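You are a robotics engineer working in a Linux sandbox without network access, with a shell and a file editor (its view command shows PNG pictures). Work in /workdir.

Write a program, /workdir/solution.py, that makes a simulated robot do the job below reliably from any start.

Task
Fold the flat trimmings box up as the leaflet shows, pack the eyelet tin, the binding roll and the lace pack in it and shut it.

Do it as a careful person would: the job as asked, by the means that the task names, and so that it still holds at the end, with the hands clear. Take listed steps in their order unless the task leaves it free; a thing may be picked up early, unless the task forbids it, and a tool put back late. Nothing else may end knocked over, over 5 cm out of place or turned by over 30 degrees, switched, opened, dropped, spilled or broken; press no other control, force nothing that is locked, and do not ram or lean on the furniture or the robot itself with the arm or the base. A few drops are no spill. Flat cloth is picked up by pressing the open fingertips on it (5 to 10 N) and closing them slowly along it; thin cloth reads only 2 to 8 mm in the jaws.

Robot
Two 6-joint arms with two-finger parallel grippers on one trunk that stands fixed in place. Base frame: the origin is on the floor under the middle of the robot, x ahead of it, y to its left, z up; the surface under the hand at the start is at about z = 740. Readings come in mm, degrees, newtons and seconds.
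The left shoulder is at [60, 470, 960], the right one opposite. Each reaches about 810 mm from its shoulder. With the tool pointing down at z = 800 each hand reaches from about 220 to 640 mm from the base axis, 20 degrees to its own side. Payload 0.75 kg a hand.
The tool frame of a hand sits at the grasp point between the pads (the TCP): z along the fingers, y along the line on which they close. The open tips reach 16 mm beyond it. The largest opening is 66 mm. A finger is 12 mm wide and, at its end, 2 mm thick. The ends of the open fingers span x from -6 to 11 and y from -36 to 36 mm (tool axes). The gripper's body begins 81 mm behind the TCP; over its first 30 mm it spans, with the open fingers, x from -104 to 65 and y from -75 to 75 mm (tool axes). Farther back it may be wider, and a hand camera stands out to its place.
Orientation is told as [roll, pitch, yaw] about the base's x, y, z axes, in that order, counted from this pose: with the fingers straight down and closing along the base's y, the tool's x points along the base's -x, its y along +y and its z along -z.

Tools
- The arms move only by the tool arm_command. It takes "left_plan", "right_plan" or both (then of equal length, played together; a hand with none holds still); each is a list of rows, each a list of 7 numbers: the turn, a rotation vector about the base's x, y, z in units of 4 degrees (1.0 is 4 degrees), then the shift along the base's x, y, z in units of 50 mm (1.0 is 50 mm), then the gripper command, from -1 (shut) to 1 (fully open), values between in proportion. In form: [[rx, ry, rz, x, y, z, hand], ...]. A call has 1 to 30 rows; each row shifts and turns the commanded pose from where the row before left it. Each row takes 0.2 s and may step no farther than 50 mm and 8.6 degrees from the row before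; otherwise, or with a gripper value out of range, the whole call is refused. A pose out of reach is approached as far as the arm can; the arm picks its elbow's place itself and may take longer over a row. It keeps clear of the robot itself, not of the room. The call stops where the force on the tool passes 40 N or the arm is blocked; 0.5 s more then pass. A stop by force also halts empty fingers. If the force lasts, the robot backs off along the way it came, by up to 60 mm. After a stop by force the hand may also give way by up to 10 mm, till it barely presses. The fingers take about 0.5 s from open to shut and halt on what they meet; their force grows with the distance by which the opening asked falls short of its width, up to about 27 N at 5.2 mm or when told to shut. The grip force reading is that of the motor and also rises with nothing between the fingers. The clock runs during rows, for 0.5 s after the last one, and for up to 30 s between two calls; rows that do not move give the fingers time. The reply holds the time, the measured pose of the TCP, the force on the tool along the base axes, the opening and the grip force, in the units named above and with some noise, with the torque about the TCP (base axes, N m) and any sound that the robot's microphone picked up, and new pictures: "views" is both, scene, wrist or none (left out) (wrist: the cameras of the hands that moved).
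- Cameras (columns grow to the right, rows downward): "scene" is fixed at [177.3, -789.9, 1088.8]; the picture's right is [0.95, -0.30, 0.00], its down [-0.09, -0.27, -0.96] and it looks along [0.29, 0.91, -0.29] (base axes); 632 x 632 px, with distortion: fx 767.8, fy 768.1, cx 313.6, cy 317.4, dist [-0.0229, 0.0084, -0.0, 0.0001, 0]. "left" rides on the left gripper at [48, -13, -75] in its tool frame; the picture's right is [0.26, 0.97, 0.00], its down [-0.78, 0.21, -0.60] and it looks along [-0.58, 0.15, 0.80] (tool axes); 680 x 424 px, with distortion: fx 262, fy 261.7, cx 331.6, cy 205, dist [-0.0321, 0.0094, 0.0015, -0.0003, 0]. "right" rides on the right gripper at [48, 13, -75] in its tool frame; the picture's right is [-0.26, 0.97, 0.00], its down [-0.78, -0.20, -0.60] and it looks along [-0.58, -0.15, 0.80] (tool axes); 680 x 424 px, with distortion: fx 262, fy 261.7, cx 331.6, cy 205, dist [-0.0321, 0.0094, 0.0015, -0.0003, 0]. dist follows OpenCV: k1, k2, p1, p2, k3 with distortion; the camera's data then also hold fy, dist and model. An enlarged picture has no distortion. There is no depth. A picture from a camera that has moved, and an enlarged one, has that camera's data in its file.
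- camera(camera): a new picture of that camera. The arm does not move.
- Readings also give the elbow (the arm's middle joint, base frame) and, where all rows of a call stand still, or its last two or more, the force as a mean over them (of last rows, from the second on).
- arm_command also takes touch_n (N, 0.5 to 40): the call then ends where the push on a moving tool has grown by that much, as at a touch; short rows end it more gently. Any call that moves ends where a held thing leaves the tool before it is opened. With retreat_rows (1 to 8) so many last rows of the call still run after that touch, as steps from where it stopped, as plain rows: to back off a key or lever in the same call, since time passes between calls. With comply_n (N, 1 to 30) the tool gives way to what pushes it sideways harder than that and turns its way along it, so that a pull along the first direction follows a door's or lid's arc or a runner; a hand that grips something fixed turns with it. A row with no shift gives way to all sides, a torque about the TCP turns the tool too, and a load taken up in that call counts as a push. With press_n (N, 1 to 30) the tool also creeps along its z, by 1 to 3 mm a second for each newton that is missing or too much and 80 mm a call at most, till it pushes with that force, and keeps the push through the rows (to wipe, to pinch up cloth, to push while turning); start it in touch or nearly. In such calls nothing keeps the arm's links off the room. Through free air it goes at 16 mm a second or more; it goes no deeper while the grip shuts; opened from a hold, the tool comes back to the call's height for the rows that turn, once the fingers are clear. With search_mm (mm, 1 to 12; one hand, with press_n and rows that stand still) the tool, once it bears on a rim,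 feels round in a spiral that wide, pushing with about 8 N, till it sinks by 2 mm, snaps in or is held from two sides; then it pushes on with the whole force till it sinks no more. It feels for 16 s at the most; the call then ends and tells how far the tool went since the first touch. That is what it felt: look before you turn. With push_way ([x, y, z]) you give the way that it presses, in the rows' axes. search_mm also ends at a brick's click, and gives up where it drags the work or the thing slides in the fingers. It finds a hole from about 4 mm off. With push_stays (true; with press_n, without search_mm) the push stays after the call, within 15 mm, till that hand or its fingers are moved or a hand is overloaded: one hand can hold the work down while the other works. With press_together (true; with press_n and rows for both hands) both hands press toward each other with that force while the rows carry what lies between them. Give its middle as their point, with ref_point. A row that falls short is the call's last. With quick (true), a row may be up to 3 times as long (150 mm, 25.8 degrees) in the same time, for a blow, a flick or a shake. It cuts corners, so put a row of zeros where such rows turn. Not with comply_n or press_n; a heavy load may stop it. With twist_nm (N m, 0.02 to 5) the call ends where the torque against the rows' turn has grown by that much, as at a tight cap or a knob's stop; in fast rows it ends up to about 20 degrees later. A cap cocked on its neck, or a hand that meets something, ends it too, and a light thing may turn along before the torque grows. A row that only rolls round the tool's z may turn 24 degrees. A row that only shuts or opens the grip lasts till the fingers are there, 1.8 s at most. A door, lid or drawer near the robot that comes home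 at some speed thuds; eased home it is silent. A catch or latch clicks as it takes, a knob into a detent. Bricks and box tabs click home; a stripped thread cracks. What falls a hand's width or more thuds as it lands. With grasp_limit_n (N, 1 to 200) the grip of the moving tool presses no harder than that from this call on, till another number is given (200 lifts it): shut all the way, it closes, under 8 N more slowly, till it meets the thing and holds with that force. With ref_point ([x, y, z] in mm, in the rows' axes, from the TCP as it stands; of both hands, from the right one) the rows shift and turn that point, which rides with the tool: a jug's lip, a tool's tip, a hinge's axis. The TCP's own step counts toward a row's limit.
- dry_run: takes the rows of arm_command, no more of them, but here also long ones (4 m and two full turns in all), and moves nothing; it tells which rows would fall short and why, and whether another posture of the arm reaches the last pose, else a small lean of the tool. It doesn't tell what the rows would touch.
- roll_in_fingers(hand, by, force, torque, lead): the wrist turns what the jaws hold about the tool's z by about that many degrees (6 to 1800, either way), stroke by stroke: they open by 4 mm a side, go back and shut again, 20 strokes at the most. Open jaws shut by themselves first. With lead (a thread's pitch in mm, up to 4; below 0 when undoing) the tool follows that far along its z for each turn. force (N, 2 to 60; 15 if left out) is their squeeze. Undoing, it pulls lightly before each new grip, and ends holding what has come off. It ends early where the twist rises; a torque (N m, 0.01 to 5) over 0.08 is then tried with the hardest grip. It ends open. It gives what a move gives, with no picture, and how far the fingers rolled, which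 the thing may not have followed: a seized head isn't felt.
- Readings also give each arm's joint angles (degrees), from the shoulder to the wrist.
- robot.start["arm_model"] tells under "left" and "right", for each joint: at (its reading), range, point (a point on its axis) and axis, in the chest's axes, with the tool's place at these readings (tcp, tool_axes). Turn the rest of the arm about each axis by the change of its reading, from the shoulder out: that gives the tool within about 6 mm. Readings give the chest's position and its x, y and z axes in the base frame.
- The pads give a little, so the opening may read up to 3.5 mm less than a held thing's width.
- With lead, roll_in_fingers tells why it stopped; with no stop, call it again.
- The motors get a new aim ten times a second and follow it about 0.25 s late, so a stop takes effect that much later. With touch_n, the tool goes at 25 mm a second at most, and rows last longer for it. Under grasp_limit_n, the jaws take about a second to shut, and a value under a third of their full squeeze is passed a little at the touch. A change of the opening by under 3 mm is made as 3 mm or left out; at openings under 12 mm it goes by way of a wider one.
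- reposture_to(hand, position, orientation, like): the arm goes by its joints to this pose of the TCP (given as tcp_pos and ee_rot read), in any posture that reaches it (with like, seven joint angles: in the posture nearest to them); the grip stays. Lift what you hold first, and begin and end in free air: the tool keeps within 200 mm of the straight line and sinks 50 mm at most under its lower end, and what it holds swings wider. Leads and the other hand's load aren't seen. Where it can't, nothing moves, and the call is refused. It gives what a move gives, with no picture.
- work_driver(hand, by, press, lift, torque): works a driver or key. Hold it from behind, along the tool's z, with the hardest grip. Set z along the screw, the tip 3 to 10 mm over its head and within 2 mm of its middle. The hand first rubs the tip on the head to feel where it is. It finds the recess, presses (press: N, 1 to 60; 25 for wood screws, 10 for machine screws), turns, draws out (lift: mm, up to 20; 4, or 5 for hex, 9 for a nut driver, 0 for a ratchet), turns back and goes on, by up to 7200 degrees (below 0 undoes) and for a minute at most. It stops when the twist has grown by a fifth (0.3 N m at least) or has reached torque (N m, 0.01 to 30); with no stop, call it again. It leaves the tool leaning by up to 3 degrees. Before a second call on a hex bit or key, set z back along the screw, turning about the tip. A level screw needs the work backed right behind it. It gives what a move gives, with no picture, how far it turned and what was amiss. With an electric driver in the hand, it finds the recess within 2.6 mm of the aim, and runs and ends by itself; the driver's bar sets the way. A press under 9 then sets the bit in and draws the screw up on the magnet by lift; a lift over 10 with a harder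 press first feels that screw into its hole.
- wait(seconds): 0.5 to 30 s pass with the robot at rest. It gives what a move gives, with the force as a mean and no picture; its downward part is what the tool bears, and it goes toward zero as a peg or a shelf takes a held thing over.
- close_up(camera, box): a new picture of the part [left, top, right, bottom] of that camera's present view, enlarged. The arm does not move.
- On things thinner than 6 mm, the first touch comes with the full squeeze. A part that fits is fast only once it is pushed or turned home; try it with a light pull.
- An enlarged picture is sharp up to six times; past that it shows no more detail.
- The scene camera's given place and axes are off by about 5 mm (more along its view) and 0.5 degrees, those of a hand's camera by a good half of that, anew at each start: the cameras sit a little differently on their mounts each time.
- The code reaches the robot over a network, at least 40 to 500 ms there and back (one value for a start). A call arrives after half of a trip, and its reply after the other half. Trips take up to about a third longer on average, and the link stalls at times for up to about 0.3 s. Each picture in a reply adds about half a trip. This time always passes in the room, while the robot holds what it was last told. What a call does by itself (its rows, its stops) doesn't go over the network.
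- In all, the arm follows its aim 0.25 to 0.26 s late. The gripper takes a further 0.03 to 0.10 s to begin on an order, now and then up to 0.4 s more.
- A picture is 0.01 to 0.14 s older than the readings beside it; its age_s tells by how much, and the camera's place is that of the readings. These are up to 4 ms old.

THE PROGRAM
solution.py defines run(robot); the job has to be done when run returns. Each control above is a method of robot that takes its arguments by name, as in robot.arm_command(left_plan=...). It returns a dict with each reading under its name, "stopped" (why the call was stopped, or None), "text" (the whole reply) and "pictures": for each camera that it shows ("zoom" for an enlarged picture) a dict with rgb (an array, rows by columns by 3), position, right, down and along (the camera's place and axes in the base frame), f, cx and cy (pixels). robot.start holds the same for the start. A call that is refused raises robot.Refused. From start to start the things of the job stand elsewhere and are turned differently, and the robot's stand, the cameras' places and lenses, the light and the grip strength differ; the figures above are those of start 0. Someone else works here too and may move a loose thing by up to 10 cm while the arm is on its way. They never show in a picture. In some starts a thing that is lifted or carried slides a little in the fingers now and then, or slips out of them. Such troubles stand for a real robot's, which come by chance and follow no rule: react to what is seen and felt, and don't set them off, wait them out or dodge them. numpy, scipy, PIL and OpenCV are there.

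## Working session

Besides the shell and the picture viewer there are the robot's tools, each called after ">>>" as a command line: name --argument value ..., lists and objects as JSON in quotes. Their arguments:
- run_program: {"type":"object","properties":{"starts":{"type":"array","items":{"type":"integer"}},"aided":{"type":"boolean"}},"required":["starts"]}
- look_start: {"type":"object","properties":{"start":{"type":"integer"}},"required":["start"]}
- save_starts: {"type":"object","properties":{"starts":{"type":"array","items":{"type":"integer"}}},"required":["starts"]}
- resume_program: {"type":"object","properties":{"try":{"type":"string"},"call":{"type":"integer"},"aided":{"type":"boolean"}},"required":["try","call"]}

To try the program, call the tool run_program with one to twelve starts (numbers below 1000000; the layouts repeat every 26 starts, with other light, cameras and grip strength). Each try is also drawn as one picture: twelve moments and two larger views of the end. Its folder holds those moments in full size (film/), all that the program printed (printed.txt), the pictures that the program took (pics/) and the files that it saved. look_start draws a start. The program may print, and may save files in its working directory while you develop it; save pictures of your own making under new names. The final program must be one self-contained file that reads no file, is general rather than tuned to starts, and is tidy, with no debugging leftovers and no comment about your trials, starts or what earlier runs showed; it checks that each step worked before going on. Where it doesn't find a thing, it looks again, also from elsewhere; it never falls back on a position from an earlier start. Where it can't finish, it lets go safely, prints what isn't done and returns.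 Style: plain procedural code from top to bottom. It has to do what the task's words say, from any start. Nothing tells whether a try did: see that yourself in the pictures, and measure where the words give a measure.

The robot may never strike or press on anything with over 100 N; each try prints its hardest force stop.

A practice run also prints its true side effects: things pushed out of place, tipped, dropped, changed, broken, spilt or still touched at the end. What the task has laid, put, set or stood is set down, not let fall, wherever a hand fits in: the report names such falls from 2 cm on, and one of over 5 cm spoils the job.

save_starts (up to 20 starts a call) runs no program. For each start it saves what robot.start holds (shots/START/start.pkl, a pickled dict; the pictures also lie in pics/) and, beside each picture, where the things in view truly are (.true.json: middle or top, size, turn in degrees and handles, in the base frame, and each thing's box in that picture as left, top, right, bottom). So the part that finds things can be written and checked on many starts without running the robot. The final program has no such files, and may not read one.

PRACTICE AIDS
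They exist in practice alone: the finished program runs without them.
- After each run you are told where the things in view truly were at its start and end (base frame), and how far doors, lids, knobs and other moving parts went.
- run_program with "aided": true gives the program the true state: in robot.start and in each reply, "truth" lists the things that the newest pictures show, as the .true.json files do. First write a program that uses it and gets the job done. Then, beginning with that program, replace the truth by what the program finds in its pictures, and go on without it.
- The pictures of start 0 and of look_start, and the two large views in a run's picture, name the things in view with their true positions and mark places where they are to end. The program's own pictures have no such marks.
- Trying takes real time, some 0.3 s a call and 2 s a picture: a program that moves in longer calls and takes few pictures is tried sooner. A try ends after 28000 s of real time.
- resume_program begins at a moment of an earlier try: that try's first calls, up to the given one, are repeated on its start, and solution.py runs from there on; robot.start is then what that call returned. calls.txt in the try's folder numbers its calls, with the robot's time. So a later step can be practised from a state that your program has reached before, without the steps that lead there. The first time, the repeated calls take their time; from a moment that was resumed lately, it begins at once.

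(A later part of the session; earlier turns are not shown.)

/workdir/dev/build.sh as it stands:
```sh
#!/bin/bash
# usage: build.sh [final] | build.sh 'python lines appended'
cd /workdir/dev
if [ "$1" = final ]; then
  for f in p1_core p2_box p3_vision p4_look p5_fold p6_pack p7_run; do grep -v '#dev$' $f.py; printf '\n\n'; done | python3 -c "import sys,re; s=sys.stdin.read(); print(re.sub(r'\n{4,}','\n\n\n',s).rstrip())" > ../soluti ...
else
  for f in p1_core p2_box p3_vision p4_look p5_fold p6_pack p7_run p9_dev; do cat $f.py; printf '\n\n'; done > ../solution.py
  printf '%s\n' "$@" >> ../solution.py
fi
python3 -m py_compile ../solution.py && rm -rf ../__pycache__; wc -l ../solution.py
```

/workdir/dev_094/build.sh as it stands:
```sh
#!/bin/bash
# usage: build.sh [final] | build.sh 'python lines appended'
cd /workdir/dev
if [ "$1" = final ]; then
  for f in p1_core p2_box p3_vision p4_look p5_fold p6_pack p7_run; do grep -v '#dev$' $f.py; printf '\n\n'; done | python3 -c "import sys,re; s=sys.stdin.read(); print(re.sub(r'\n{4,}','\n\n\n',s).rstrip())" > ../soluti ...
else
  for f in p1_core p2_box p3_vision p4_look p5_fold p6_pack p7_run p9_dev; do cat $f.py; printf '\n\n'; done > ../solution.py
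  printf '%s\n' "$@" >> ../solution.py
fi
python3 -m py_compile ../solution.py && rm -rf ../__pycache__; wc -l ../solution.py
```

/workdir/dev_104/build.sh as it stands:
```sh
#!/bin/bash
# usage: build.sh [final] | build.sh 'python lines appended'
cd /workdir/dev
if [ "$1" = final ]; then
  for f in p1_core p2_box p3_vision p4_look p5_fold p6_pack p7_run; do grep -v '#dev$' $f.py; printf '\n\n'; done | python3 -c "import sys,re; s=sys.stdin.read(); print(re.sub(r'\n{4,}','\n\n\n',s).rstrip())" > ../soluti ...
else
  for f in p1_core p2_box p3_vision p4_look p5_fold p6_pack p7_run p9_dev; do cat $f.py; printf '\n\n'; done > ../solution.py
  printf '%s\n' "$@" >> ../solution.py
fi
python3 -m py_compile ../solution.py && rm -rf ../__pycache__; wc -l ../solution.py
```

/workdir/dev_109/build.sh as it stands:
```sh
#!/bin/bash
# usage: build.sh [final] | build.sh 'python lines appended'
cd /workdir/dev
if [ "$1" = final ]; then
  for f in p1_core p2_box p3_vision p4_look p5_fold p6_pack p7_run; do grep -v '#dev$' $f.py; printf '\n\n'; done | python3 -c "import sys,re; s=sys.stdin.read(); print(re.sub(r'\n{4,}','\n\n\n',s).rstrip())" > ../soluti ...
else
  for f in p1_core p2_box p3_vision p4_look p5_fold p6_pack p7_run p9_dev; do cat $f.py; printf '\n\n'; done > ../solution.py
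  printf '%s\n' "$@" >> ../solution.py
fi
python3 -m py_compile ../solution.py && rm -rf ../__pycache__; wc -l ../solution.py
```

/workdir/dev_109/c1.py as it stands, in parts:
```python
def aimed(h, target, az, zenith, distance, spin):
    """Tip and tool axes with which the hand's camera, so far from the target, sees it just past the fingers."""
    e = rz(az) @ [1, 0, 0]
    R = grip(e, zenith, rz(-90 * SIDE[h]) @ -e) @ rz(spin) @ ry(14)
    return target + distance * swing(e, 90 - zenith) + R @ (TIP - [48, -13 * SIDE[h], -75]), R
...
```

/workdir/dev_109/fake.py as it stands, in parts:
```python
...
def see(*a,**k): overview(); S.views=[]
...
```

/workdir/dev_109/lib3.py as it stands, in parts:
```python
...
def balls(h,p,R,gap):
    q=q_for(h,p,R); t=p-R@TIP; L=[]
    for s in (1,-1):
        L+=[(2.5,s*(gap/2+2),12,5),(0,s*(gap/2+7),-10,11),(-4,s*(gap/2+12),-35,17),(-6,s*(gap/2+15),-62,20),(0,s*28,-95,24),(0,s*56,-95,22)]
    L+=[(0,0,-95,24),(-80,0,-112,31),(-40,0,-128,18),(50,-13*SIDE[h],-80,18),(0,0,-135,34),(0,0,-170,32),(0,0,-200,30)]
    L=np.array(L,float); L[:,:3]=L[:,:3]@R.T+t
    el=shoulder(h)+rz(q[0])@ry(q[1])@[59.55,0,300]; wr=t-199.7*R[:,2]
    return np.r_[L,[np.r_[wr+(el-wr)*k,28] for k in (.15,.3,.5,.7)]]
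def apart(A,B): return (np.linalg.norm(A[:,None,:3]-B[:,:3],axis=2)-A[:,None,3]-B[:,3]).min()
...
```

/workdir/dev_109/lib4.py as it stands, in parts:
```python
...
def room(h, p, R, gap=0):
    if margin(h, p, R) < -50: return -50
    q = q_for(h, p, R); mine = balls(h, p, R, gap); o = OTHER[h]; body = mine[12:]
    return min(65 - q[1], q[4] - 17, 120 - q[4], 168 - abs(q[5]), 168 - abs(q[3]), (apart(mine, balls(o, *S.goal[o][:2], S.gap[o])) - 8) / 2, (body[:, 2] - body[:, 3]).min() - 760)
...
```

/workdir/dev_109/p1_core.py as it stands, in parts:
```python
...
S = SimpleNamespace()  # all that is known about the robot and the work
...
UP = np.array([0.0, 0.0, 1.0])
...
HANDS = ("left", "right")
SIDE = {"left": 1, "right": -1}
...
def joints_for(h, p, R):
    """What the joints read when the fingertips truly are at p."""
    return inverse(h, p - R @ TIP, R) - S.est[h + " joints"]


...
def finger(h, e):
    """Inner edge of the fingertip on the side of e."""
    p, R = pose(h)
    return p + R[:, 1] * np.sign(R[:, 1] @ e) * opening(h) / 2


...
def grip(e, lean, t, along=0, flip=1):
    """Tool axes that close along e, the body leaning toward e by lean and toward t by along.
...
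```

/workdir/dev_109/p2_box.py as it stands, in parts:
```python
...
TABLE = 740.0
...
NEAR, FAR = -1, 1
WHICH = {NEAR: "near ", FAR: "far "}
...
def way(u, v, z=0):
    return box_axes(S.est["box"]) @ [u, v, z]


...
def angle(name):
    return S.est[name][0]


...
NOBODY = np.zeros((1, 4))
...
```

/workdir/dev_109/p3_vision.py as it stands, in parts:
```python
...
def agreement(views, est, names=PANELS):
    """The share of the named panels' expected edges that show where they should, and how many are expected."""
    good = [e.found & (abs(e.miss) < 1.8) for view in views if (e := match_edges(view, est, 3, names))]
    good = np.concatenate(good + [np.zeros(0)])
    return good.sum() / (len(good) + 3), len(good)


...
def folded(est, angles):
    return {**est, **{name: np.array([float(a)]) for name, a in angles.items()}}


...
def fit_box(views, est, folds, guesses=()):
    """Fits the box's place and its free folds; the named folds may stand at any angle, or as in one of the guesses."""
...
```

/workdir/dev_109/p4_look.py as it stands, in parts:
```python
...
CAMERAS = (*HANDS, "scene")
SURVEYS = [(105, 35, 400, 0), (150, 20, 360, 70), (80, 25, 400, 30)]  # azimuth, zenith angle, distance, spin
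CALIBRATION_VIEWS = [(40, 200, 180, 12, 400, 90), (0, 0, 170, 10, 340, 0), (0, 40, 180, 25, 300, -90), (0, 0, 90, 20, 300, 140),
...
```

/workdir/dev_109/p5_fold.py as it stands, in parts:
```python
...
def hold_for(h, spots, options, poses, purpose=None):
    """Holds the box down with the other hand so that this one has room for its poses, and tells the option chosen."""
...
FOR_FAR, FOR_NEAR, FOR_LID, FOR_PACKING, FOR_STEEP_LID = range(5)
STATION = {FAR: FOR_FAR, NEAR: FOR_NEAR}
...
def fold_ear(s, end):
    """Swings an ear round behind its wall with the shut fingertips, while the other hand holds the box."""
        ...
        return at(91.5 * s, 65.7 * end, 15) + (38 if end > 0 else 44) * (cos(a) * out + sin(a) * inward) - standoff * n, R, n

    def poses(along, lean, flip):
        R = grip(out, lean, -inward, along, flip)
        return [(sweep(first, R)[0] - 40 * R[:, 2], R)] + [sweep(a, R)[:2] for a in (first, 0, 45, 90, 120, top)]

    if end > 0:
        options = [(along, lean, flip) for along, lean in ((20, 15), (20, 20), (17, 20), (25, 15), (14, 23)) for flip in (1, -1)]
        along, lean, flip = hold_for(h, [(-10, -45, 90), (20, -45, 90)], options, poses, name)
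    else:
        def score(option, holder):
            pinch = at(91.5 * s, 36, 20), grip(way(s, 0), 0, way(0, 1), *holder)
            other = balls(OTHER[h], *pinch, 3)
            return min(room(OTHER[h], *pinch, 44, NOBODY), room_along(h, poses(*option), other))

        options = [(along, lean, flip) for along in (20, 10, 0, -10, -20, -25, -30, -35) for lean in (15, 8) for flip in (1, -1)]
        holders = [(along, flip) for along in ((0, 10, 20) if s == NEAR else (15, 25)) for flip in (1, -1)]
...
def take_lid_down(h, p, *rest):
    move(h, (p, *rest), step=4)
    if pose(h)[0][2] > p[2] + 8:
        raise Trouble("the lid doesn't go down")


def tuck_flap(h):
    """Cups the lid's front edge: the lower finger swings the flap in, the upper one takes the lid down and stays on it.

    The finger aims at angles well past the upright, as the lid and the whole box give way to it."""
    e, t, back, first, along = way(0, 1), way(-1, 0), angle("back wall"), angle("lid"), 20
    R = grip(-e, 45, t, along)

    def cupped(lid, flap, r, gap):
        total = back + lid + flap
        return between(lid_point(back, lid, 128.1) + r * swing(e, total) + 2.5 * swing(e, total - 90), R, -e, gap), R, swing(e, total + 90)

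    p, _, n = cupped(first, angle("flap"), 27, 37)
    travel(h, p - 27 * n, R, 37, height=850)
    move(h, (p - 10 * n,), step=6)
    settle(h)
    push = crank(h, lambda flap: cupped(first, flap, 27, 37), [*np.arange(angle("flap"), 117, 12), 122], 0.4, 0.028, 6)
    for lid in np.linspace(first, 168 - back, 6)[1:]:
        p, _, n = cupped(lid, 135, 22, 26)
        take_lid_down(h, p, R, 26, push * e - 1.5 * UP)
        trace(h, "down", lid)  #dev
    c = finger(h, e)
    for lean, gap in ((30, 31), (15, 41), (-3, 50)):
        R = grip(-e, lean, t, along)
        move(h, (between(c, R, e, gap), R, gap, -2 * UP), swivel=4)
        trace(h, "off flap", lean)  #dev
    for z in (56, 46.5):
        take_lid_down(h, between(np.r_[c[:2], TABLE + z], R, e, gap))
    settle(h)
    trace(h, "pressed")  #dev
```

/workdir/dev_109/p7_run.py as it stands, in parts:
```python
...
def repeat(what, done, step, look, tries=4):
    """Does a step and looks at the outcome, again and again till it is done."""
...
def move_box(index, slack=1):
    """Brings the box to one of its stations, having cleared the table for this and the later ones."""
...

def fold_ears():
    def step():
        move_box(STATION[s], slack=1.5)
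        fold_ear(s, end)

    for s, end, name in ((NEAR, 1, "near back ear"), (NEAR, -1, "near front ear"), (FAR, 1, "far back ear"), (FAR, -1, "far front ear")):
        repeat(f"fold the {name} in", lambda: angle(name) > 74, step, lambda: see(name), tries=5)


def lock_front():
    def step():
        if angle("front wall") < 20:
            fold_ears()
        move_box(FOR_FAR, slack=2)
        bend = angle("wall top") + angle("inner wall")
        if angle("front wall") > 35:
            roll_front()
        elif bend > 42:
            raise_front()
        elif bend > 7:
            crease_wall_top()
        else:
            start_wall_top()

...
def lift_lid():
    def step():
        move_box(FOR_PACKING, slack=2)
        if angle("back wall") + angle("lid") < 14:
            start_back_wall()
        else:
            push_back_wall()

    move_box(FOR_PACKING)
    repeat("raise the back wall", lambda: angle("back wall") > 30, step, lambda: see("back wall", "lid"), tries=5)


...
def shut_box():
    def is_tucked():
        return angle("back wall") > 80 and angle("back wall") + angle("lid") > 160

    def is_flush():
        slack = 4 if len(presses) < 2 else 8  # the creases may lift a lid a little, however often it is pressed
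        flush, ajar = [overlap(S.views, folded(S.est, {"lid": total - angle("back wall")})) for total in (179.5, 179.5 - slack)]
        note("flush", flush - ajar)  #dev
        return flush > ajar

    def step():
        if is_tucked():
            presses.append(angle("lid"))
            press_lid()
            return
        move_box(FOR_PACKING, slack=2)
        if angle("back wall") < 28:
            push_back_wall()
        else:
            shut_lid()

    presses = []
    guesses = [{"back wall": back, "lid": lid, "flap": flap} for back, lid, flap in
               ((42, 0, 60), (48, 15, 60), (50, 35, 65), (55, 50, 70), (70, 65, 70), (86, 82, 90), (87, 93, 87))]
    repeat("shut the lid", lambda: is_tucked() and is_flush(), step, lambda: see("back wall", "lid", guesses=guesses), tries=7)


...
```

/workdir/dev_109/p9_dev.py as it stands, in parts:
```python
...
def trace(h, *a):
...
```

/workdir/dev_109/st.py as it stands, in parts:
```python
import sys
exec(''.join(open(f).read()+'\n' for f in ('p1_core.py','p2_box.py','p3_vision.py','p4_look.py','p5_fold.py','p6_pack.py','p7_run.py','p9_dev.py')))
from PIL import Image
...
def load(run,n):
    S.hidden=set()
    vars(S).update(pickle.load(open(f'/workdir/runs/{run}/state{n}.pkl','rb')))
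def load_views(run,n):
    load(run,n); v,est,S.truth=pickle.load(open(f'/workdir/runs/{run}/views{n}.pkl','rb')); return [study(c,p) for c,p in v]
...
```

```bash
cd /workdir/dev; python3 - <<'E'
import re
def sub(f,a,b):
    s=open(f).read(); assert s.count(a)==1,(f,a,s.count(a)); open(f,'w').write(s.replace(a,b))
sub('p5_fold.py','''    The finger aims at angles well past the upright, as the lid and the whole box give way to it."""''',
'''    The finger aims at angles well past the upright, as the lid and the whole box give way to it. It lets the flap go
    only when that reaches well down behind the wall, or it would spring out onto the wall's top."""''')
sub('p5_fold.py','''    for lid in np.linspace(first, 168 - back, 6)[1:]:
        p, _, n = cupped(lid, 135, 22, 26)
        take_lid_down(h, p, R, 26, push * e - 1.5 * UP)
        trace(h, "down", lid)  #dev
    c = finger(h, e)
    for lean, gap in ((30, 31), (15, 41), (-3, 50)):
''','''    for lid, lean in [*[(lid, 45) for lid in np.linspace(first, 167 - back, 6)[1:]], (170 - back, 35)]:
        R = grip(-e, lean, t, along)
        take_lid_down(h, cupped(lid, 131, 22, 26)[0], R, 26, 0.9 * push * e - 1.5 * UP)
        trace(h, "down", lid)  #dev
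    c = finger(h, e)
    for lean, gap in ((24, 32), (10, 39), (-3, 50)):
''')
sub('p5_fold.py','''    for z in (56, 46.5):
        take_lid_down''','''    for z in (54, 46.5):
        take_lid_down''')
sub('p5_fold.py','''        along, lean, flip = hold_for(h, [(-10, -45, 90), (20, -45, 90)], options, poses, name)''',
'''        v = -30 if "front wall" in S.fixed else -45
        along, lean, flip = hold_for(h, [(-10, v, 90), (20, v, 90)], options, poses, name)''')
sub('p7_run.py','''def fold_ears():
    def step():
        move_box(STATION[s], slack=1.5)
        fold_ear(s, end)

    for s, end, name in ((NEAR, 1, "near back ear"), (NEAR, -1, "near front ear"), (FAR, 1, "far back ear"), (FAR, -1, "far front ear")):
        repeat(f"fold the {name} in", lambda: angle(name) > 74, step, lambda: see(name), tries=5)
''','''def fold_ears(least=80):
    """Folds the ears in; those at the back to the least angle, as one that sticks out would bar the back wall's way."""
    def step():
        move_box(STATION[s], slack=1.5)
        fold_ear(s, end)

    for s in (NEAR, FAR):
        back, front = WHICH[s] + "back ear", WHICH[s] + "front ear"
        for end, name, enough in ((1, back, least), (-1, front, 74), (1, back, least)):
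            repeat(f"fold the {name} in", lambda: angle(name) > enough, step, lambda: see(*sorted({name, back})), tries=5)
''')
sub('p7_run.py','''        if angle("front wall") < 20:
            fold_ears()
''','''        if angle("front wall") < 20:
            fold_ears(77)
''')
sub('p7_run.py','''    move_box(FOR_PACKING)
    repeat("raise the back wall", lambda: angle("back wall") > 30, step, lambda: see("back wall", "lid"), tries=5)
''','''    see("near back ear", "far back ear")
    fold_ears(76)
    move_box(FOR_PACKING)
    guesses = [{"back wall": back, "lid": lid} for back, lid in ((19, 1), (38, 2), (3, 20), (15, 15), (10, 42), (8, 58), (25, 40), (40, 28))]
    repeat("raise the back wall", lambda: angle("back wall") > 30, step, lambda: see("back wall", "lid", guesses=guesses), tries=5)
''')
sub('p7_run.py','''((42, 0, 60), (48, 15, 60), (50, 35, 65),''','''((42, 0, 60), (15, 60, 60), (48, 15, 60), (50, 35, 65),''')
E
sed -n '/^def likeliest/,/^def slide_box/p' p3_vision.py; sed -n '/^def travel/,/^$/p' p2_box.py; sed -n '/^def travel/,$p' p2_box.py; grep -n "LOWEST\|HIGHEST" p1_core.py | head -3; cat fake.py | head -60
python3 - <<'E'
exec(open('st.py').read())
import time
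guesses = [{"back wall": back, "lid": lid} for back, lid in ((19, 1), (38, 2), (3, 20), (15, 15), (10, 42), (8, 58), (25, 40), (40, 28))]
for run,n0,n,pre in (('109_start18',680,692,42),('109_start18',666,680,20),('109_start24',634,646,42),('109_start24',619,634,20)):
    import glob,re
    ns=sorted(int(re.findall(r'state(\d+)',f)[0]) for f in glob.glob(f'/workdir/runs/{run}/state*.pkl'))
    views=load_views(run,n); load(run,max(k for k in ns if k<n))
    S.est=folded(S.est,{'back wall':pre})
    t=time.time(); est=fit_box(views,S.est,("back wall","lid"),guesses)
    print(run,n,est['box'].round(1),est['back wall'].round(),est['lid'].round(),agreement(views,est),time.time()-t)
E
```

```text
def likeliest(views, trials, name):
    """That one of the trial estimates whose named panel, with all that hang on it, the pictures show best."""
    def likeness(trial):
        total = overlap(views, trial) / 25
        for view in views:
            edges = expected_edges(view, trial, beyond(name))
            if len(edges.xy):
                total += (np.minimum(responses(view, edges, np.array([-1.0, 0, 1])).max(1), 0.8) - 0.3).sum()
        return total

    return max(trials, key=likeness)


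def folded(est, angles):
    return {**est, **{name: np.array([float(a)]) for name, a in angles.items()}}


def slide_box(views, est, steps=(32, 16, 8, 4)):
def travel(h, p, R, gap=None, height=830):
    """Goes up, over by the joints and down to p, clear of the other hand and the box."""
    def raised(p, R, z):
        p = np.r_[p[:2], max(p[2], z)]
        while (q := joints_for(h, p, R))[1] > 64 or q[2] < 58:
            p = p + 6 * unit(shoulder(h) - p + R[:, 2] * WRIST)
        return p

def travel(h, p, R, gap=None, height=830):
    """Goes up, over by the joints and down to p, clear of the other hand and the box."""
    def raised(p, R, z):
        p = np.r_[p[:2], max(p[2], z)]
        while (q := joints_for(h, p, R))[1] > 64 or q[2] < 58:
            p = p + 6 * unit(shoulder(h) - p + R[:, 2] * WRIST)
        return p

    S.idle.discard(h)
    if OTHER[h] in S.idle and min(apart(balls(h, x, R, 66), other_balls(h)) for x in (p, raised(p, R, height))) < 60:
        travel(OTHER[h], home(OTHER[h]), reaching(OTHER[h], home(OTHER[h])), height=930)
        S.idle.add(OTHER[h])
    if h in S.lost:
        p0, R0 = pose(h)
        move(h, (raised(p0, R0, height), R0, None, ZERO), step=15)
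        command_joints(h, joints_for(h, S.goal[h][0] + 10 * UP, R0))
    p0, R0, _ = S.goal[h]
    S.bias[h] = np.zeros(6)
    gap = S.gap[h] if gap is None else gap
    other, box, best = other_balls(h), box_points(), None
    at_home = joints_for(h, home(h), DOWNWARD)
    for back, lift in [(0, 0), (0.1, 0), (0, 40), (0.2, 0), (0.2, 50), (0.4, 0), (0, 90), (0.4, 90), (0.7, 0), (0.7, 110), (1, 110)]:
        ends = [joints_for(h, raised(x, X, height + lift), X) for x, X in ((p0, R0), (p, R))]
        stops = [ends[0], *[q + back * (at_home - q) * [1, 1, 1, 0, 0, 0] for q in ends], ends[1]]
        path = [tip_at(h, ends[0])]
        for a, b in zip(stops, stops[1:]):
            path += [tip_at(h, q) for q in np.linspace(a, b, int(np.ceil(abs(b - a).max() / 10)) + 1)[1:]]
        spheres = [balls(h, *x, max(gap, S.gap[h])) for x in path]
        free = [apart(x, other) for x in spheres]
        score = min(min(free) - min(25, free[0] - 2, free[-1] - 2), min(apart(x, box) for x in spheres) - 15,
                    min(x[0][2] for x in path) - height + 15)
        if best is None or score > best[0]:
            best = score, path, min(free)
        if score >= 0:
            break
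    score, path, free = best
    note("travel", h, round(score), round(free)) if score < 0 else None  #dev
    if min(free, apart(balls(h, p, R, gap), other)) < 0:
        raise Trouble("the hands would meet")
    move(h, (*path[0], None, ZERO), *[(*x, gap) for x in path[1:]], (p, R, gap), STAY, STAY, step=35, swivel=8)


92:LOWEST = np.array([-170, -100, 0, -175, 8, -174.0])
93:HIGHEST = np.array([170, 69, 175, 175, 125, 174.0])
260:                if (new < LOWEST).any() or (new > HIGHEST).any() or abs(new - command[h]).max() > 90:
import sys, json, glob, inspect
exec(''.join(open(f).read()+'\n' for f in ('p1_core.py','p2_box.py','p3_vision.py','p4_look.py','p5_fold.py','p6_pack.py','p7_run.py','p9_dev.py')))
QUIET=len(sys.argv)>2 and sys.argv[2]=='q'
def note(*a):
    if not QUIET: print(S.calls,*[plain(x) for x in a])
    elif a[0] in SHOW: print('|',S.what,*[plain(x) for x in a],end=' ')
    if a[0]=='==': S.what=''.join(w[0] for w in a[1].split())
SHOW=('choose','travel','TROUBLE','GAVE UP')+tuple(sys.argv[3].split(',')) if len(sys.argv)>3 else ('choose','travel','TROUBLE','GAVE UP')
if len(sys.argv)>4: exec(sys.argv[4])
def save(force=False): pass
def report(*a): pass
def call(name,**k):
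    S.calls+=1; S.rows+=len(k.get('left_plan',k.get('right_plan',[])))
    if name=='arm_command' and 'seat_tabs' in stack(): S.clicks=1
    return {'stopped':None}
def stack():
    f=sys._getframe(); n=[]
    while f: n.append(f.f_code.co_name); f=f.f_back
    return n
def read_joints(h): return joints_for(h,*S.goal[h][:2])
def opening(h):
    n=stack()
    if S.gap[h]>0: return S.gap[h]
    if 'lift_edge' in n: return 45
    if 'pick_up' in n or 'bring' in n:
        f=sys._getframe()
        while 'name' not in f.f_locals: f=f.f_back
        return WIDTH[f.f_locals['name']]-1
    return 3
def overview(survey=0):
    for h in HANDS: park(h,survey)
    S.pics+=3; return []
def see(*a,**k): overview(); S.views=[]
def note_things(v): return S.things
def full_view(c): S.pics+=1
def close_view(*a): S.pics+=1
def overlap(v,e): return e['lid'][0]
def fit_views(*a): return True
def sight(v,name,*a): return S.things[name]
def find_everything():
    T={x['name']:x for f in glob.glob(f'../shots/{I}/pics/*.true.json') for x in json.load(open(f))['things']}
    for h in HANDS:
        S.goal[h]=[home(h),DOWNWARD,ZERO]; S.bias[h]=np.zeros(6); S.command[h]=read_joints(h)
    overview()
    b=T['flat trimmings box']; S.est['box']=np.array([*b['centre'][:2],b['yaw']]); S.mirror=1 if abs(b['yaw'])<90 else -1
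    S.front=TABLES.get(I,(260,0))[0]; S.ends=[TABLES.get(I,(260,20))[1]+s*430 for s in (-1,1)]
    S.things={n:np.array([*T[n]['centre'][:2],T[n]['yaw']]) for n in WIDTH if n in T}
    print(I,S.mirror,end=' '); overview()
TABLES={2:(214,-46),3:(268,0),8:(314,100),11:(264,-4),14:(316,-50),15:(314,-47)}
for I in eval(sys.argv[1]):
    S.calls=S.rows=S.pics=0; S.stage=0; RP={h+'_gripper_force':0 for h in HANDS}; S.what=''; t=time.time()
    run(SimpleNamespace(start=RP))
    if not QUIET: print('calls',S.calls,'rows',S.rows,'pics',S.pics,'cpu',round(time.time()-t))
109_start18 692 [ 430.1   39.1 -209.4] [11.] [47.] (np.float64(0.7782672540381792), 678) 0.9006614685058594
109_start18 680 [ 417.7   23.6 -210.4] [2.] [22.] (np.float64(0.7200460829493087), 865) 0.9021308422088623
109_start24 646 [420.   28.3 149.6] [39.] [2.] (np.float64(0.8408262454434994), 820) 0.8842904567718506
109_start24 634 [419.7  25.9 150.1] [21.] [1.] (np.float64(0.8445378151260504), 949) 0.9006288051605225
```

```bash
cd /workdir/dev; python3 - <<'E'
exec(open('st.py').read())
load('109_start18',771)
for sv in SURVEYS+[(150,20,360,50),(160,20,350,70),(165,25,350,70),(95,25,380,30),(100,20,380,45),(90,28,370,30)]:
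    for h in HANDS:
        Q=[]
        for x in (380,430,480):
            for y in (-60,0,60):
                for z in (0,40):
                    p,R=aimed(h,np.array([x,y+25*SIDE[h],TABLE+z]),*sv); Q.append(np.r_[joints_for(h,p,R),room(h,p,R,66,NOBODY)])
        Q=np.array(Q); print(sv,h,Q.min(0).round(),Q.max(0).round())
E
```

```text
(105, 35, 400, 0) left [-32.  -5.  75. -40.  60. -29.   7.] [-10.  22. 114. -36.  82.  -8.  17.]
(105, 35, 400, 0) right [ 9. -5. 75. 39. 61. 10.  7.] [ 30.  22. 114.  43.  83.  31.  17.]
(150, 20, 360, 70) left [ -59.    7.   17.   -3.   73.  -48. -131.] [-41. 196.  90.  -0. 106. -29.  11.]
(150, 20, 360, 70) right [  40.    7.   17.    3.   74.   30. -131.] [ 58. 196.  91.   6. 107.  49.  11.]
(80, 25, 400, 30) left [ -38.   24.   17.  -23.   97.   -5. -713.] [-22. 778.  66. -20. 121.  15.   4.]
(80, 25, 400, 30) right [  21.   23.   17.   23.   98.  -14. -713.] [ 37. 778.  66.  26. 122.   7.   5.]
(150, 20, 360, 50) left [-58.   3.  28.  -7.  68. -66.  -5.] [-39.  43.  97.  -3.  97. -45.  12.]
(150, 20, 360, 50) right [37.  3. 28.  6. 69. 46. -5.] [57. 43. 97. 10. 98. 67. 12.]
(160, 20, 350, 70) left [ -61.    8.   17.   -1.   71.  -60. -128.] [-43. 193.  91.   2. 105. -41.  11.]
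(160, 20, 350, 70) right [  42.    8.   17.    1.   73.   42. -128.] [ 60. 193.  91.   4. 106.  61.  11.]
(165, 25, 350, 70) left [-66.   3.  36.   3.  64. -70.  -3.] [-47.  40.  99.   7.  91. -50.  13.]
(165, 25, 350, 70) right [45.  3. 37. -4. 66. 51. -3.] [64. 39. 99.  0. 93. 71. 13.]
(95, 25, 380, 30) left [ -41.   13.   17.  -23.   83.  -15. -257.] [-23. 322.  84. -20. 112.   4.   9.]
(95, 25, 380, 30) right [  22.   13.   17.   23.   84.   -3. -257.] [ 39. 322.  84.  26. 114.  16.   9.]
(100, 20, 380, 45) left [ -46.   16.   17.  -15.   87.  -13. -489.] [-29. 554.  77. -13. 114.   6.   7.]
(100, 20, 380, 45) right [  28.   16.   17.   16.   88.   -4. -489.] [ 45. 554.  77.  18. 115.  14.   7.]
(90, 28, 370, 30) left [ -38.   15.   17.  -25.   82.   -7. -241.] [-21. 306.  85. -23. 112.  12.   9.]
(90, 28, 370, 30) right [  20.   15.   17.   26.   83.  -11. -240.] [ 37. 305.  85.  28. 113.   8.   9.]
```

```bash
cd /workdir/dev; timeout 250 python3 -u fake.py '[0,2]' q hold_for 'fl0=fold_lid
def fold_lid():
    fl0(); S.est=folded(S.est,{"far back ear":70,"near back ear":70})' | tr '|' '\n' | tail -n 70
```

```text
0 1 
 mtb choose ((left 1 25 1)) 5.3 
 ftfsu choose ((1 35 -1) (-10 -45 90)) 2.9 
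 ftfsu hold_for (1 35 -1) (-10 -45 90) 
 mtb choose (R) 3.8 
 ftnsu hold_for (1 10 -1) (30 45 90) 
 ftnbei hold_for (20 15 1) (-10 -45 90) 
 mtb choose (R) 3.8 
 mtb hold_for (20 20 1) (-10 -45 90) 
 ftnwu hold_for (-1 35 1) (30 200 0) 
 ftfwu hold_for (1 10 1) (-15 150 0) 
 ftfu hold_for (1 20 -1) (0 155 90) 
 mtb hold_for (20 20 1) (-10 -30 90) 
 mtb hold_for (20 20 -1) (-10 -30 90) 
 rtbw choose (-1 20 1) 3.5 
 ptet choose (20 1 110.0 50.0) 2.7 
 ptet choose (20 1 110.0 50.0) 2.7 
 ptbr choose (20 1 -40.0 65.0) 2.3 
 ptbr choose (20 1 -40.0 65.0) 2.3 The box is folded, packed and shut.
2 -1 
 mtb choose ((right 1 25 1)) 5.3 
 ftfsu choose ((1 35 -1) (-10 -45 90)) 2.9 
 ftfsu hold_for (1 35 -1) (-10 -45 90) 
 mtb choose (R) 3.8 
 ftnsu hold_for (1 10 -1) (30 45 90) 
 ftnbei hold_for (20 15 1) (-10 -45 90) 
 mtb choose (R) 3.8 
 mtb hold_for (20 20 1) (-10 -45 90) 
 ftnwu hold_for (-1 35 1) (30 200 0) 
 ftfwu hold_for (1 10 1) (-15 150 0) 
 ftfu hold_for (1 20 -1) (0 155 90) 
 mtb hold_for (20 20 1) (-10 -30 90) 
 mtb hold_for (20 20 -1) (-10 -30 90) 
 rtbw choose (-1 20 1) 3.5 The box is folded, packed and shut.
```

```bash
cd /workdir/dev; python3 - <<'E'
exec(open('st.py').read())
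load('109_start18',771)
def test(sv):
    Q=[]
    for x in (380,480):
        for y in (-60,60):
            for z in (0,40):
                P={h:aimed(h,np.array([x,y+25*SIDE[h],TABLE+z]),*sv) for h in HANDS}
                Q.append([min(room(h,*P[h],66,NOBODY) for h in HANDS),apart(*[balls(h,*P[h],66) for h in HANDS]),min(P[h][0][2] for h in HANDS)])
    return np.array(Q).min(0).round()
for sv in [(105,35,400,0)]+[(az,zen,d,sp) for az,zen in ((150,20),(150,28),(160,28)) for d in (340,360) for sp in (30,45,60)]+[(az,zen,d,sp) for az in (70,80) for zen in (30,38,45) for d in (350,380) for sp in (-20,0,20)]:
    print(sv,test(sv))
E
```

```text
(105, 35, 400, 0) [  7. 355. 979.]
(150, 20, 340, 30) [  1. 103. 966.]
(150, 20, 340, 45) [ -3.  71. 968.]
(150, 20, 340, 60) [-14.  41. 971.]
(150, 20, 360, 30) [  0. 110. 985.]
(150, 20, 360, 45) [ -3.  77. 987.]
(150, 20, 360, 60) [-36.  48. 989.]
(150, 28, 340, 30) [  7. 141. 952.]
(150, 28, 340, 45) [  5. 117. 956.]
(150, 28, 340, 60) [  3.  89. 958.]
(150, 28, 360, 30) [  7. 151. 970.]
(150, 28, 360, 45) [  5. 126. 973.]
(150, 28, 360, 60) [  3.  98. 976.]
(160, 28, 340, 30) [  7. 115. 952.]
(160, 28, 340, 45) [  5.  87. 956.]
(160, 28, 340, 60) [  3.  54. 958.]
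(160, 28, 360, 30) [  7. 121. 970.]
(160, 28, 360, 45) [  5.  93. 973.]
(160, 28, 360, 60) [  3.  61. 976.]
(70, 30, 350, -20) [-568.  236.  947.]
(70, 30, 350, 0) [-703.  217.  951.]
(70, 30, 350, 20) [-770.  179.  955.]
(70, 30, 380, -20) [-628.  265.  973.]
(70, 30, 380, 0) [-761.  245.  977.]
(70, 30, 380, 20) [-827.  207.  981.]
(70, 38, 350, -20) [-445.  296.  925.]
(70, 38, 350, 0) [-565.  285.  930.]
(70, 38, 350, 20) [-617.  261.  935.]
(70, 38, 380, -20) [-495.  330.  949.]
(70, 38, 380, 0) [-615.  320.  953.]
(70, 38, 380, 20) [-667.  295.  958.]
(70, 45, 350, -20) [-371.  341.  903.]
(70, 45, 350, 0) [-478.  333.  908.]
(70, 45, 350, 20) [-515.  327.  914.]
(70, 45, 380, -20) [-417.  381.  924.]
(70, 45, 380, 0) [-523.  373.  929.]
(70, 45, 380, 20) [-559.  367.  935.]
(80, 30, 350, -20) [-162.  259.  947.]
(80, 30, 350, 0) [-327.  241.  951.]
(80, 30, 350, 20) [-429.  225.  955.]
(80, 30, 380, -20) [-206.  288.  973.]
(80, 30, 380, 0) [-369.  271.  977.]
(80, 30, 380, 20) [-470.  255.  981.]
(80, 38, 350, -20) [ -6. 319. 925.]
(80, 38, 350, 0) [-110.  307.  930.]
(80, 38, 350, 20) [-194.  299.  935.]
(80, 38, 380, -20) [ -7. 355. 949.]
(80, 38, 380, 0) [-139.  343.  953.]
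(80, 38, 380, 20) [-223.  336.  958.]
(80, 45, 350, -20) [ -2. 367. 903.]
(80, 45, 350, 0) [ -6. 356. 908.]
(80, 45, 350, 20) [-25. 350. 914.]
(80, 45, 380, -20) [ -2. 408. 924.]
(80, 45, 380, 0) [ -6. 398. 929.]
(80, 45, 380, 20) [-44. 392. 935.]
```

```bash
cd /workdir/dev; python3 - <<'E'
exec(open('st.py').read())
load('109_start18',771)
def test(sv):
    Q=[]
    for x in (380,480):
        for y in (-60,60):
            for z in (0,40):
                P={h:aimed(h,np.array([x,y+25*SIDE[h],TABLE+z]),*sv) for h in HANDS}
                Q.append([min(room(h,*P[h],66,NOBODY) for h in HANDS),apart(*[balls(h,*P[h],66) for h in HANDS]),min(P[h][0][2] for h in HANDS)])
    return np.array(Q).min(0).round()
for sv in [(150,28,360,35),(90,35,380,-25),(88,40,380,-20),(85,40,380,-35),(90,30,380,-40)]: print(sv,test(sv))
E
cd ../runs; for s in 20 63; do echo "--- $s"; awk '/near back ear in/{f=1} /lock the front/{f=0} f' 109_start$s/log.txt | cut -c1-130; done; grep -h -B6 -A3 "missed" 109_start25/log.txt 109_start65/log.txt | cut -c1-140; grep -c "" 109_start*/calls.txt
```

```text
(150, 28, 360, 35) [  6. 143. 971.]
(90, 35, 380, -25) [  3. 350. 958.]
(88, 40, 380, -20) [  3. 384. 942.]
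(85, 40, 380, -35) [  3. 392. 940.]
(90, 30, 380, -40) [  2. 321. 971.]
--- 20
202 == fold the near back ear in
202 hold_for (20 15 1) (-10 -45 90)
228 see agree 0.93 [446.4 -55.2 21.5] ns=75 nbe=85
228 == fold the near front ear in
228 ear -20 15 1 (20 1)
257 see agree 0.93 [446.9 -54.2 22. ] ns=87 nfe=86
257 == fold the far back ear in
260 == move the box
260 choose (R) 4.0
274 see agree 0.92 [400. -20.6 24.4]
274 hold_for (20 20 1) (-10 -45 90)
304 see agree 0.89 [400.2 -20.7 24.3] fs=82 fbe=89
304 == fold the far front ear in
304 choose ((-25 8 1) (25 -1)) 1.0
304 ear -25 8 1 (25 -1)
337 see agree 0.90 [400.5 -20.5 24.6] fs=90 fbe=82 ffe=85
--- 63
236 == fold the near back ear in
236 hold_for (20 15 1) (-10 -45 90)
262 see agree 0.93 [448.2 55.6 -201. ] ns=72 nbe=87
262 == fold the near front ear in
262 choose ((-20 15 1) (20 1)) 2.4
262 ear -20 15 1 (20 1)
291 see agree 0.93 [450.3 54.3 -201. ] ns=87 nfe=86
291 == fold the far back ear in
294 == move the box
294 choose (R) 2.8
308 see agree 0.90 [400.1 21.1 -204.4]
308 hold_for (20 20 1) (-10 -45 90)
338 see agree 0.85 [400.1 20.9 -204.4] fs=82 fbe=91
338 == fold the far front ear in
338 choose ((-30 8 -1) (25 -1)) 1.2
338 ear -30 8 -1 (25 -1)
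369 doubts (far back ear)
369 see agree 0.86 [396.9 20.3 -204.5] fs=90 fbe=74 ffe=83
662 choose (20 1 125.4 50.4) 2.6
662 grasp eyelet tin (20 1 125.4 50.4) 2.6
662 choose (20 1 125.4 50.4) 2.6
662 grasp eyelet tin (20 1 125.4 50.4) 2.6
664 hover eyelet tin [557.6 335.1 145.1] [556. 332.7 50.8] None
672 took eyelet tin 36.0 [-0.6 -0.6 -0.9]
672 TROUBLE the eyelet tin was missed
678 see agree 0.80 [423. -24.2 30.3]
678 == pack the eyelet tin
678 choose (30 1 495.3 390.3) 2.1
--
681 choose (20 1 110.8 65.8) 2.4
681 grasp binding roll (20 1 110.8 65.8) 2.4
681 choose (20 1 110.8 65.8) 2.4
681 grasp binding roll (20 1 110.8 65.8) 2.4
683 hover binding roll [293.2 376.7 -162.5] [294.4 375.5 104.7] None
691 took binding roll 25.1 [-0.2 -1.2 -1. ]
691 TROUBLE the binding roll was missed
697 see agree 0.83 [419.8 -28.3 30.7]
700 == pack the binding roll
700 grasp binding roll (30 1 330.7 390.7) 3.0
109_start16/calls.txt:780
109_start17/calls.txt:811
109_start18/calls.txt:812
109_start19/calls.txt:947
109_start20/calls.txt:752
109_start21/calls.txt:829
109_start22/calls.txt:808
109_start23/calls.txt:787
109_start24/calls.txt:1082
109_start25/calls.txt:813
109_start63/calls.txt:807
109_start65/calls.txt:806
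```

```bash
cd /workdir/dev; sed -i 's/^SURVEYS = \[(105, 35, 400, 0), (150, 20, 360, 70), (80, 25, 400, 30)\]/SURVEYS = [(105, 35, 400, 0), (150, 28, 360, 35), (90, 35, 380, -25)]/' p4_look.py; grep -n "^SURVEYS" p4_look.py; cd ../runs; grep -h -A12 "missed" 109_start25/log.txt 109_start65/log.txt | grep -E "hover|took|set"; grep -h "took" 109_start*/log.txt 107_start*/log.txt| awk '{print $3,$4,$5}' | sort | tr '\n' ';'; cat ../dev/p9_dev.py | head -40
```

```text
63:SURVEYS = [(105, 35, 400, 0), (150, 28, 360, 35), (90, 35, 380, -25)]  # azimuth, zenith angle, distance, spin
680 hover eyelet tin [482.4 327.7 53.2] [481.6 324.4 -147.6] None
688 took eyelet tin 50.0 [0.3 -0.5 -0.3]
700 set eyelet tin 50.0 [0.7 0.4 0.5] [0. 0. 0.]
702 hover binding roll [288.4 314. 61.7] [289.7 315.1 104.7] None
709 took binding roll 50.2 [0.8 0.4 0.3]
719 set binding roll 49.8 [0.2 0.8 -0.8] [0. 0. 0.]
727 hover lace pack [448.5 -302.3 158. ] [447.8 -304.3 158.1] None
binding roll 25.1;binding roll 36.3;binding roll 48.6;binding roll 48.6;binding roll 48.7;binding roll 48.8;binding roll 48.8;binding roll 48.8;binding roll 48.8;binding roll 49.0;binding roll 49.0;binding roll 49.0;binding roll 49.3;binding roll 49.5;binding roll 49.5;binding roll 49.5;binding roll 49.7;binding roll 49.9;binding roll 50.1;binding roll 50.2;binding roll 50.2;binding roll 50.3;binding roll 50.4;binding roll 50.7;binding roll 50.8;binding roll 50.8;binding roll 51.0;binding roll 51.0;binding roll 51.1;binding roll 51.2;binding roll 51.2;binding roll 51.2;eyelet tin 31.0;eyelet tin 36.0;eyelet tin 49.6;eyelet tin 49.6;eyelet tin 49.6;eyelet tin 49.6;eyelet tin 49.7;eyelet tin 49.8;eyelet tin 49.8;eyelet tin 49.8;eyelet tin 49.8;eyelet tin 49.8;eyelet tin 49.8;eyelet tin 49.9;eyelet tin 49.9;eyelet tin 49.9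;eyelet tin 49.9;eyelet tin 49.9;eyelet tin 49.9;eyelet tin 49.9;eyelet tin 49.9;eyelet tin 49.9;eyelet tin 49.9;eyelet tin 50.0;eyelet tin 50.0;eyelet tin 50.0;eyelet tin 50.0;eyelet tin 50.0;eyelet tin 50.0;eyelet tin 50.0;eyelet tin 50.2;eyelet tin 50.2;lace pack 24.1;lace pack 26.8;lace pack 26.8;lace pack 26.8;lace pack 26.9;lace pack 26.9;lace pack 26.9;lace pack 27.0;lace pack 27.0;lace pack 27.0;lace pack 27.0;lace pack 27.0;lace pack 27.0;lace pack 27.0;lace pack 27.0;lace pack 27.0;lace pack 27.0;lace pack 27.0;lace pack 27.0;lace pack 27.0;lace pack 27.0;lace pack 27.1;lace pack 27.1;lace pack 27.2;lace pack 27.2;lace pack 27.2;lace pack 27.3;lace pack 27.3;lace pack 27.4;lace pack 27.9;lace pack 28.1;lace pack 28.4;lace pack 28.5;lace pack 28.6;lace pack 28.6;lace pack 28.9;lace pack 28.9;lace pack 29.0;lace pack 29.1;lace pack 29.9;lace pack 30.0;lace pack 30.3;lace pack 30.3;lace pack 30.4;# ---------------------------------------------------------------- development only
np.set_printoptions(precision=1, suppress=True, linewidth=250)
S.calls = 0; S.truth = {}; S.verbose = 0; S.keep = 0; S.stage = 0; LAST = 9; RESUME = None; VERBOSE = 0; DRAGS = 0; TRIES = 8; STAGE = None; KEEP = 0
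def plain(x):
    if isinstance(x, (float, np.floating)): return round(float(x), 1)
    if isinstance(x, np.ndarray): return str(x.round(1)) if x.ndim < 2 else 'R'
    if isinstance(x, (list, tuple)): return '(' + ' '.join(str(plain(y)) for y in x) + ')'
    if isinstance(x, dict): return ' '.join(f'{k}:{plain(v)}' for k, v in x.items())
    return x
def note(*a): print(' '.join(' '.join(str(plain(x)) for x in (S.calls, *a)).replace('[ ', '[').split()), file=open('log.txt', 'a'))
CAP = 2400; ABORT = 0
S.peak = {h: (0, 0) for h in HANDS}; S.foreseen = {}
def foresee(h, q, lag, force):
    lev, sag, play = statics(h, q); fore = rz(q[0]) @ ry(q[1] + q[2] - 90)
    axes = np.array([UP, rz(q[0])[:, 1], rz(q[0])[:, 1], fore[:, 0], (fore @ rx(q[3]))[:, 1], forward(h, q)[1][:, 2]])
    S.foreseen[h] = F = np.linalg.lstsq(np.c_[lev, axes], lag * play * SERVO, rcond=0.01)[0][:3] + force
    S.peak[h] = max(S.peak[h], (norm(F), q[2]))
def took(reply):
    for h in HANDS:
        if h in S.foreseen and h + '_wrist_force' in reply:
            print(S.calls, h, *np.round(reply[h + '_wrist_force']), *np.round(-S.foreseen.pop(h)), round(S.peak[h][0]), round(read_joints(h)[2]), file=open('force.txt', 'a'))
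            S.peak[h] = (0, 0)
    if reply.get('time_s', 0) > CAP: note('CAP'); raise RuntimeError('cap')
    if 'truth' in reply and reply.get('pictures'):
        for t in reply['truth']: S.truth[t['name']] = dict(t, call=S.calls)
def save(force=False):
    if S.keep or force:
        state = {k: v for k, v in vars(S).items() if k not in ('robot', 'views')}
        state['reply'] = {k: v for k, v in S.reply.items() if k != 'pictures'}
        state['lens'] = {c: SimpleNamespace(**{**vars(l), 'picture': {**l.picture, 'rgb': np.zeros((*l.picture['rgb'].shape[:2], 0))}}) for c, l in S.lens.items()}
        pickle.dump(state, open('state%d.pkl' % S.calls, 'wb'))
def begin(robot):
    global RESUME, STAGE, LAST
    took(robot.start); S.verbose = VERBOSE
    if isinstance(RESUME, list):
        when = lambda run, n: float(open(f'/workdir/runs/{run}/calls.txt').read().split('\n')[n - 1].split()[1])
        run, n, STAGE = min(RESUME, key=lambda x: abs(when(*x[:2]) - robot.start['time_s']))
        RESUME, LAST = f'/workdir/runs/{run}/state{n}.pkl', STAGE
        note('resume', run, n, robot.start['time_s'], when(run, n))
    if RESUME:
```

```bash
cd /workdir/dev; mkdir -p ../dev_110; cp p*.py build.sh ../dev_110/; ./build.sh final; python3 -m pyflakes ../solution.py 2>&1 | head; ./build.sh 'CAP=3000; VERBOSE={5:1,7:1}'; python3 -c "import ast;ast.parse(open('../solution.py').read())"
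```

```text
2041 ../solution.py
python3.13: No module named pyflakes
2169 ../solution.py
```

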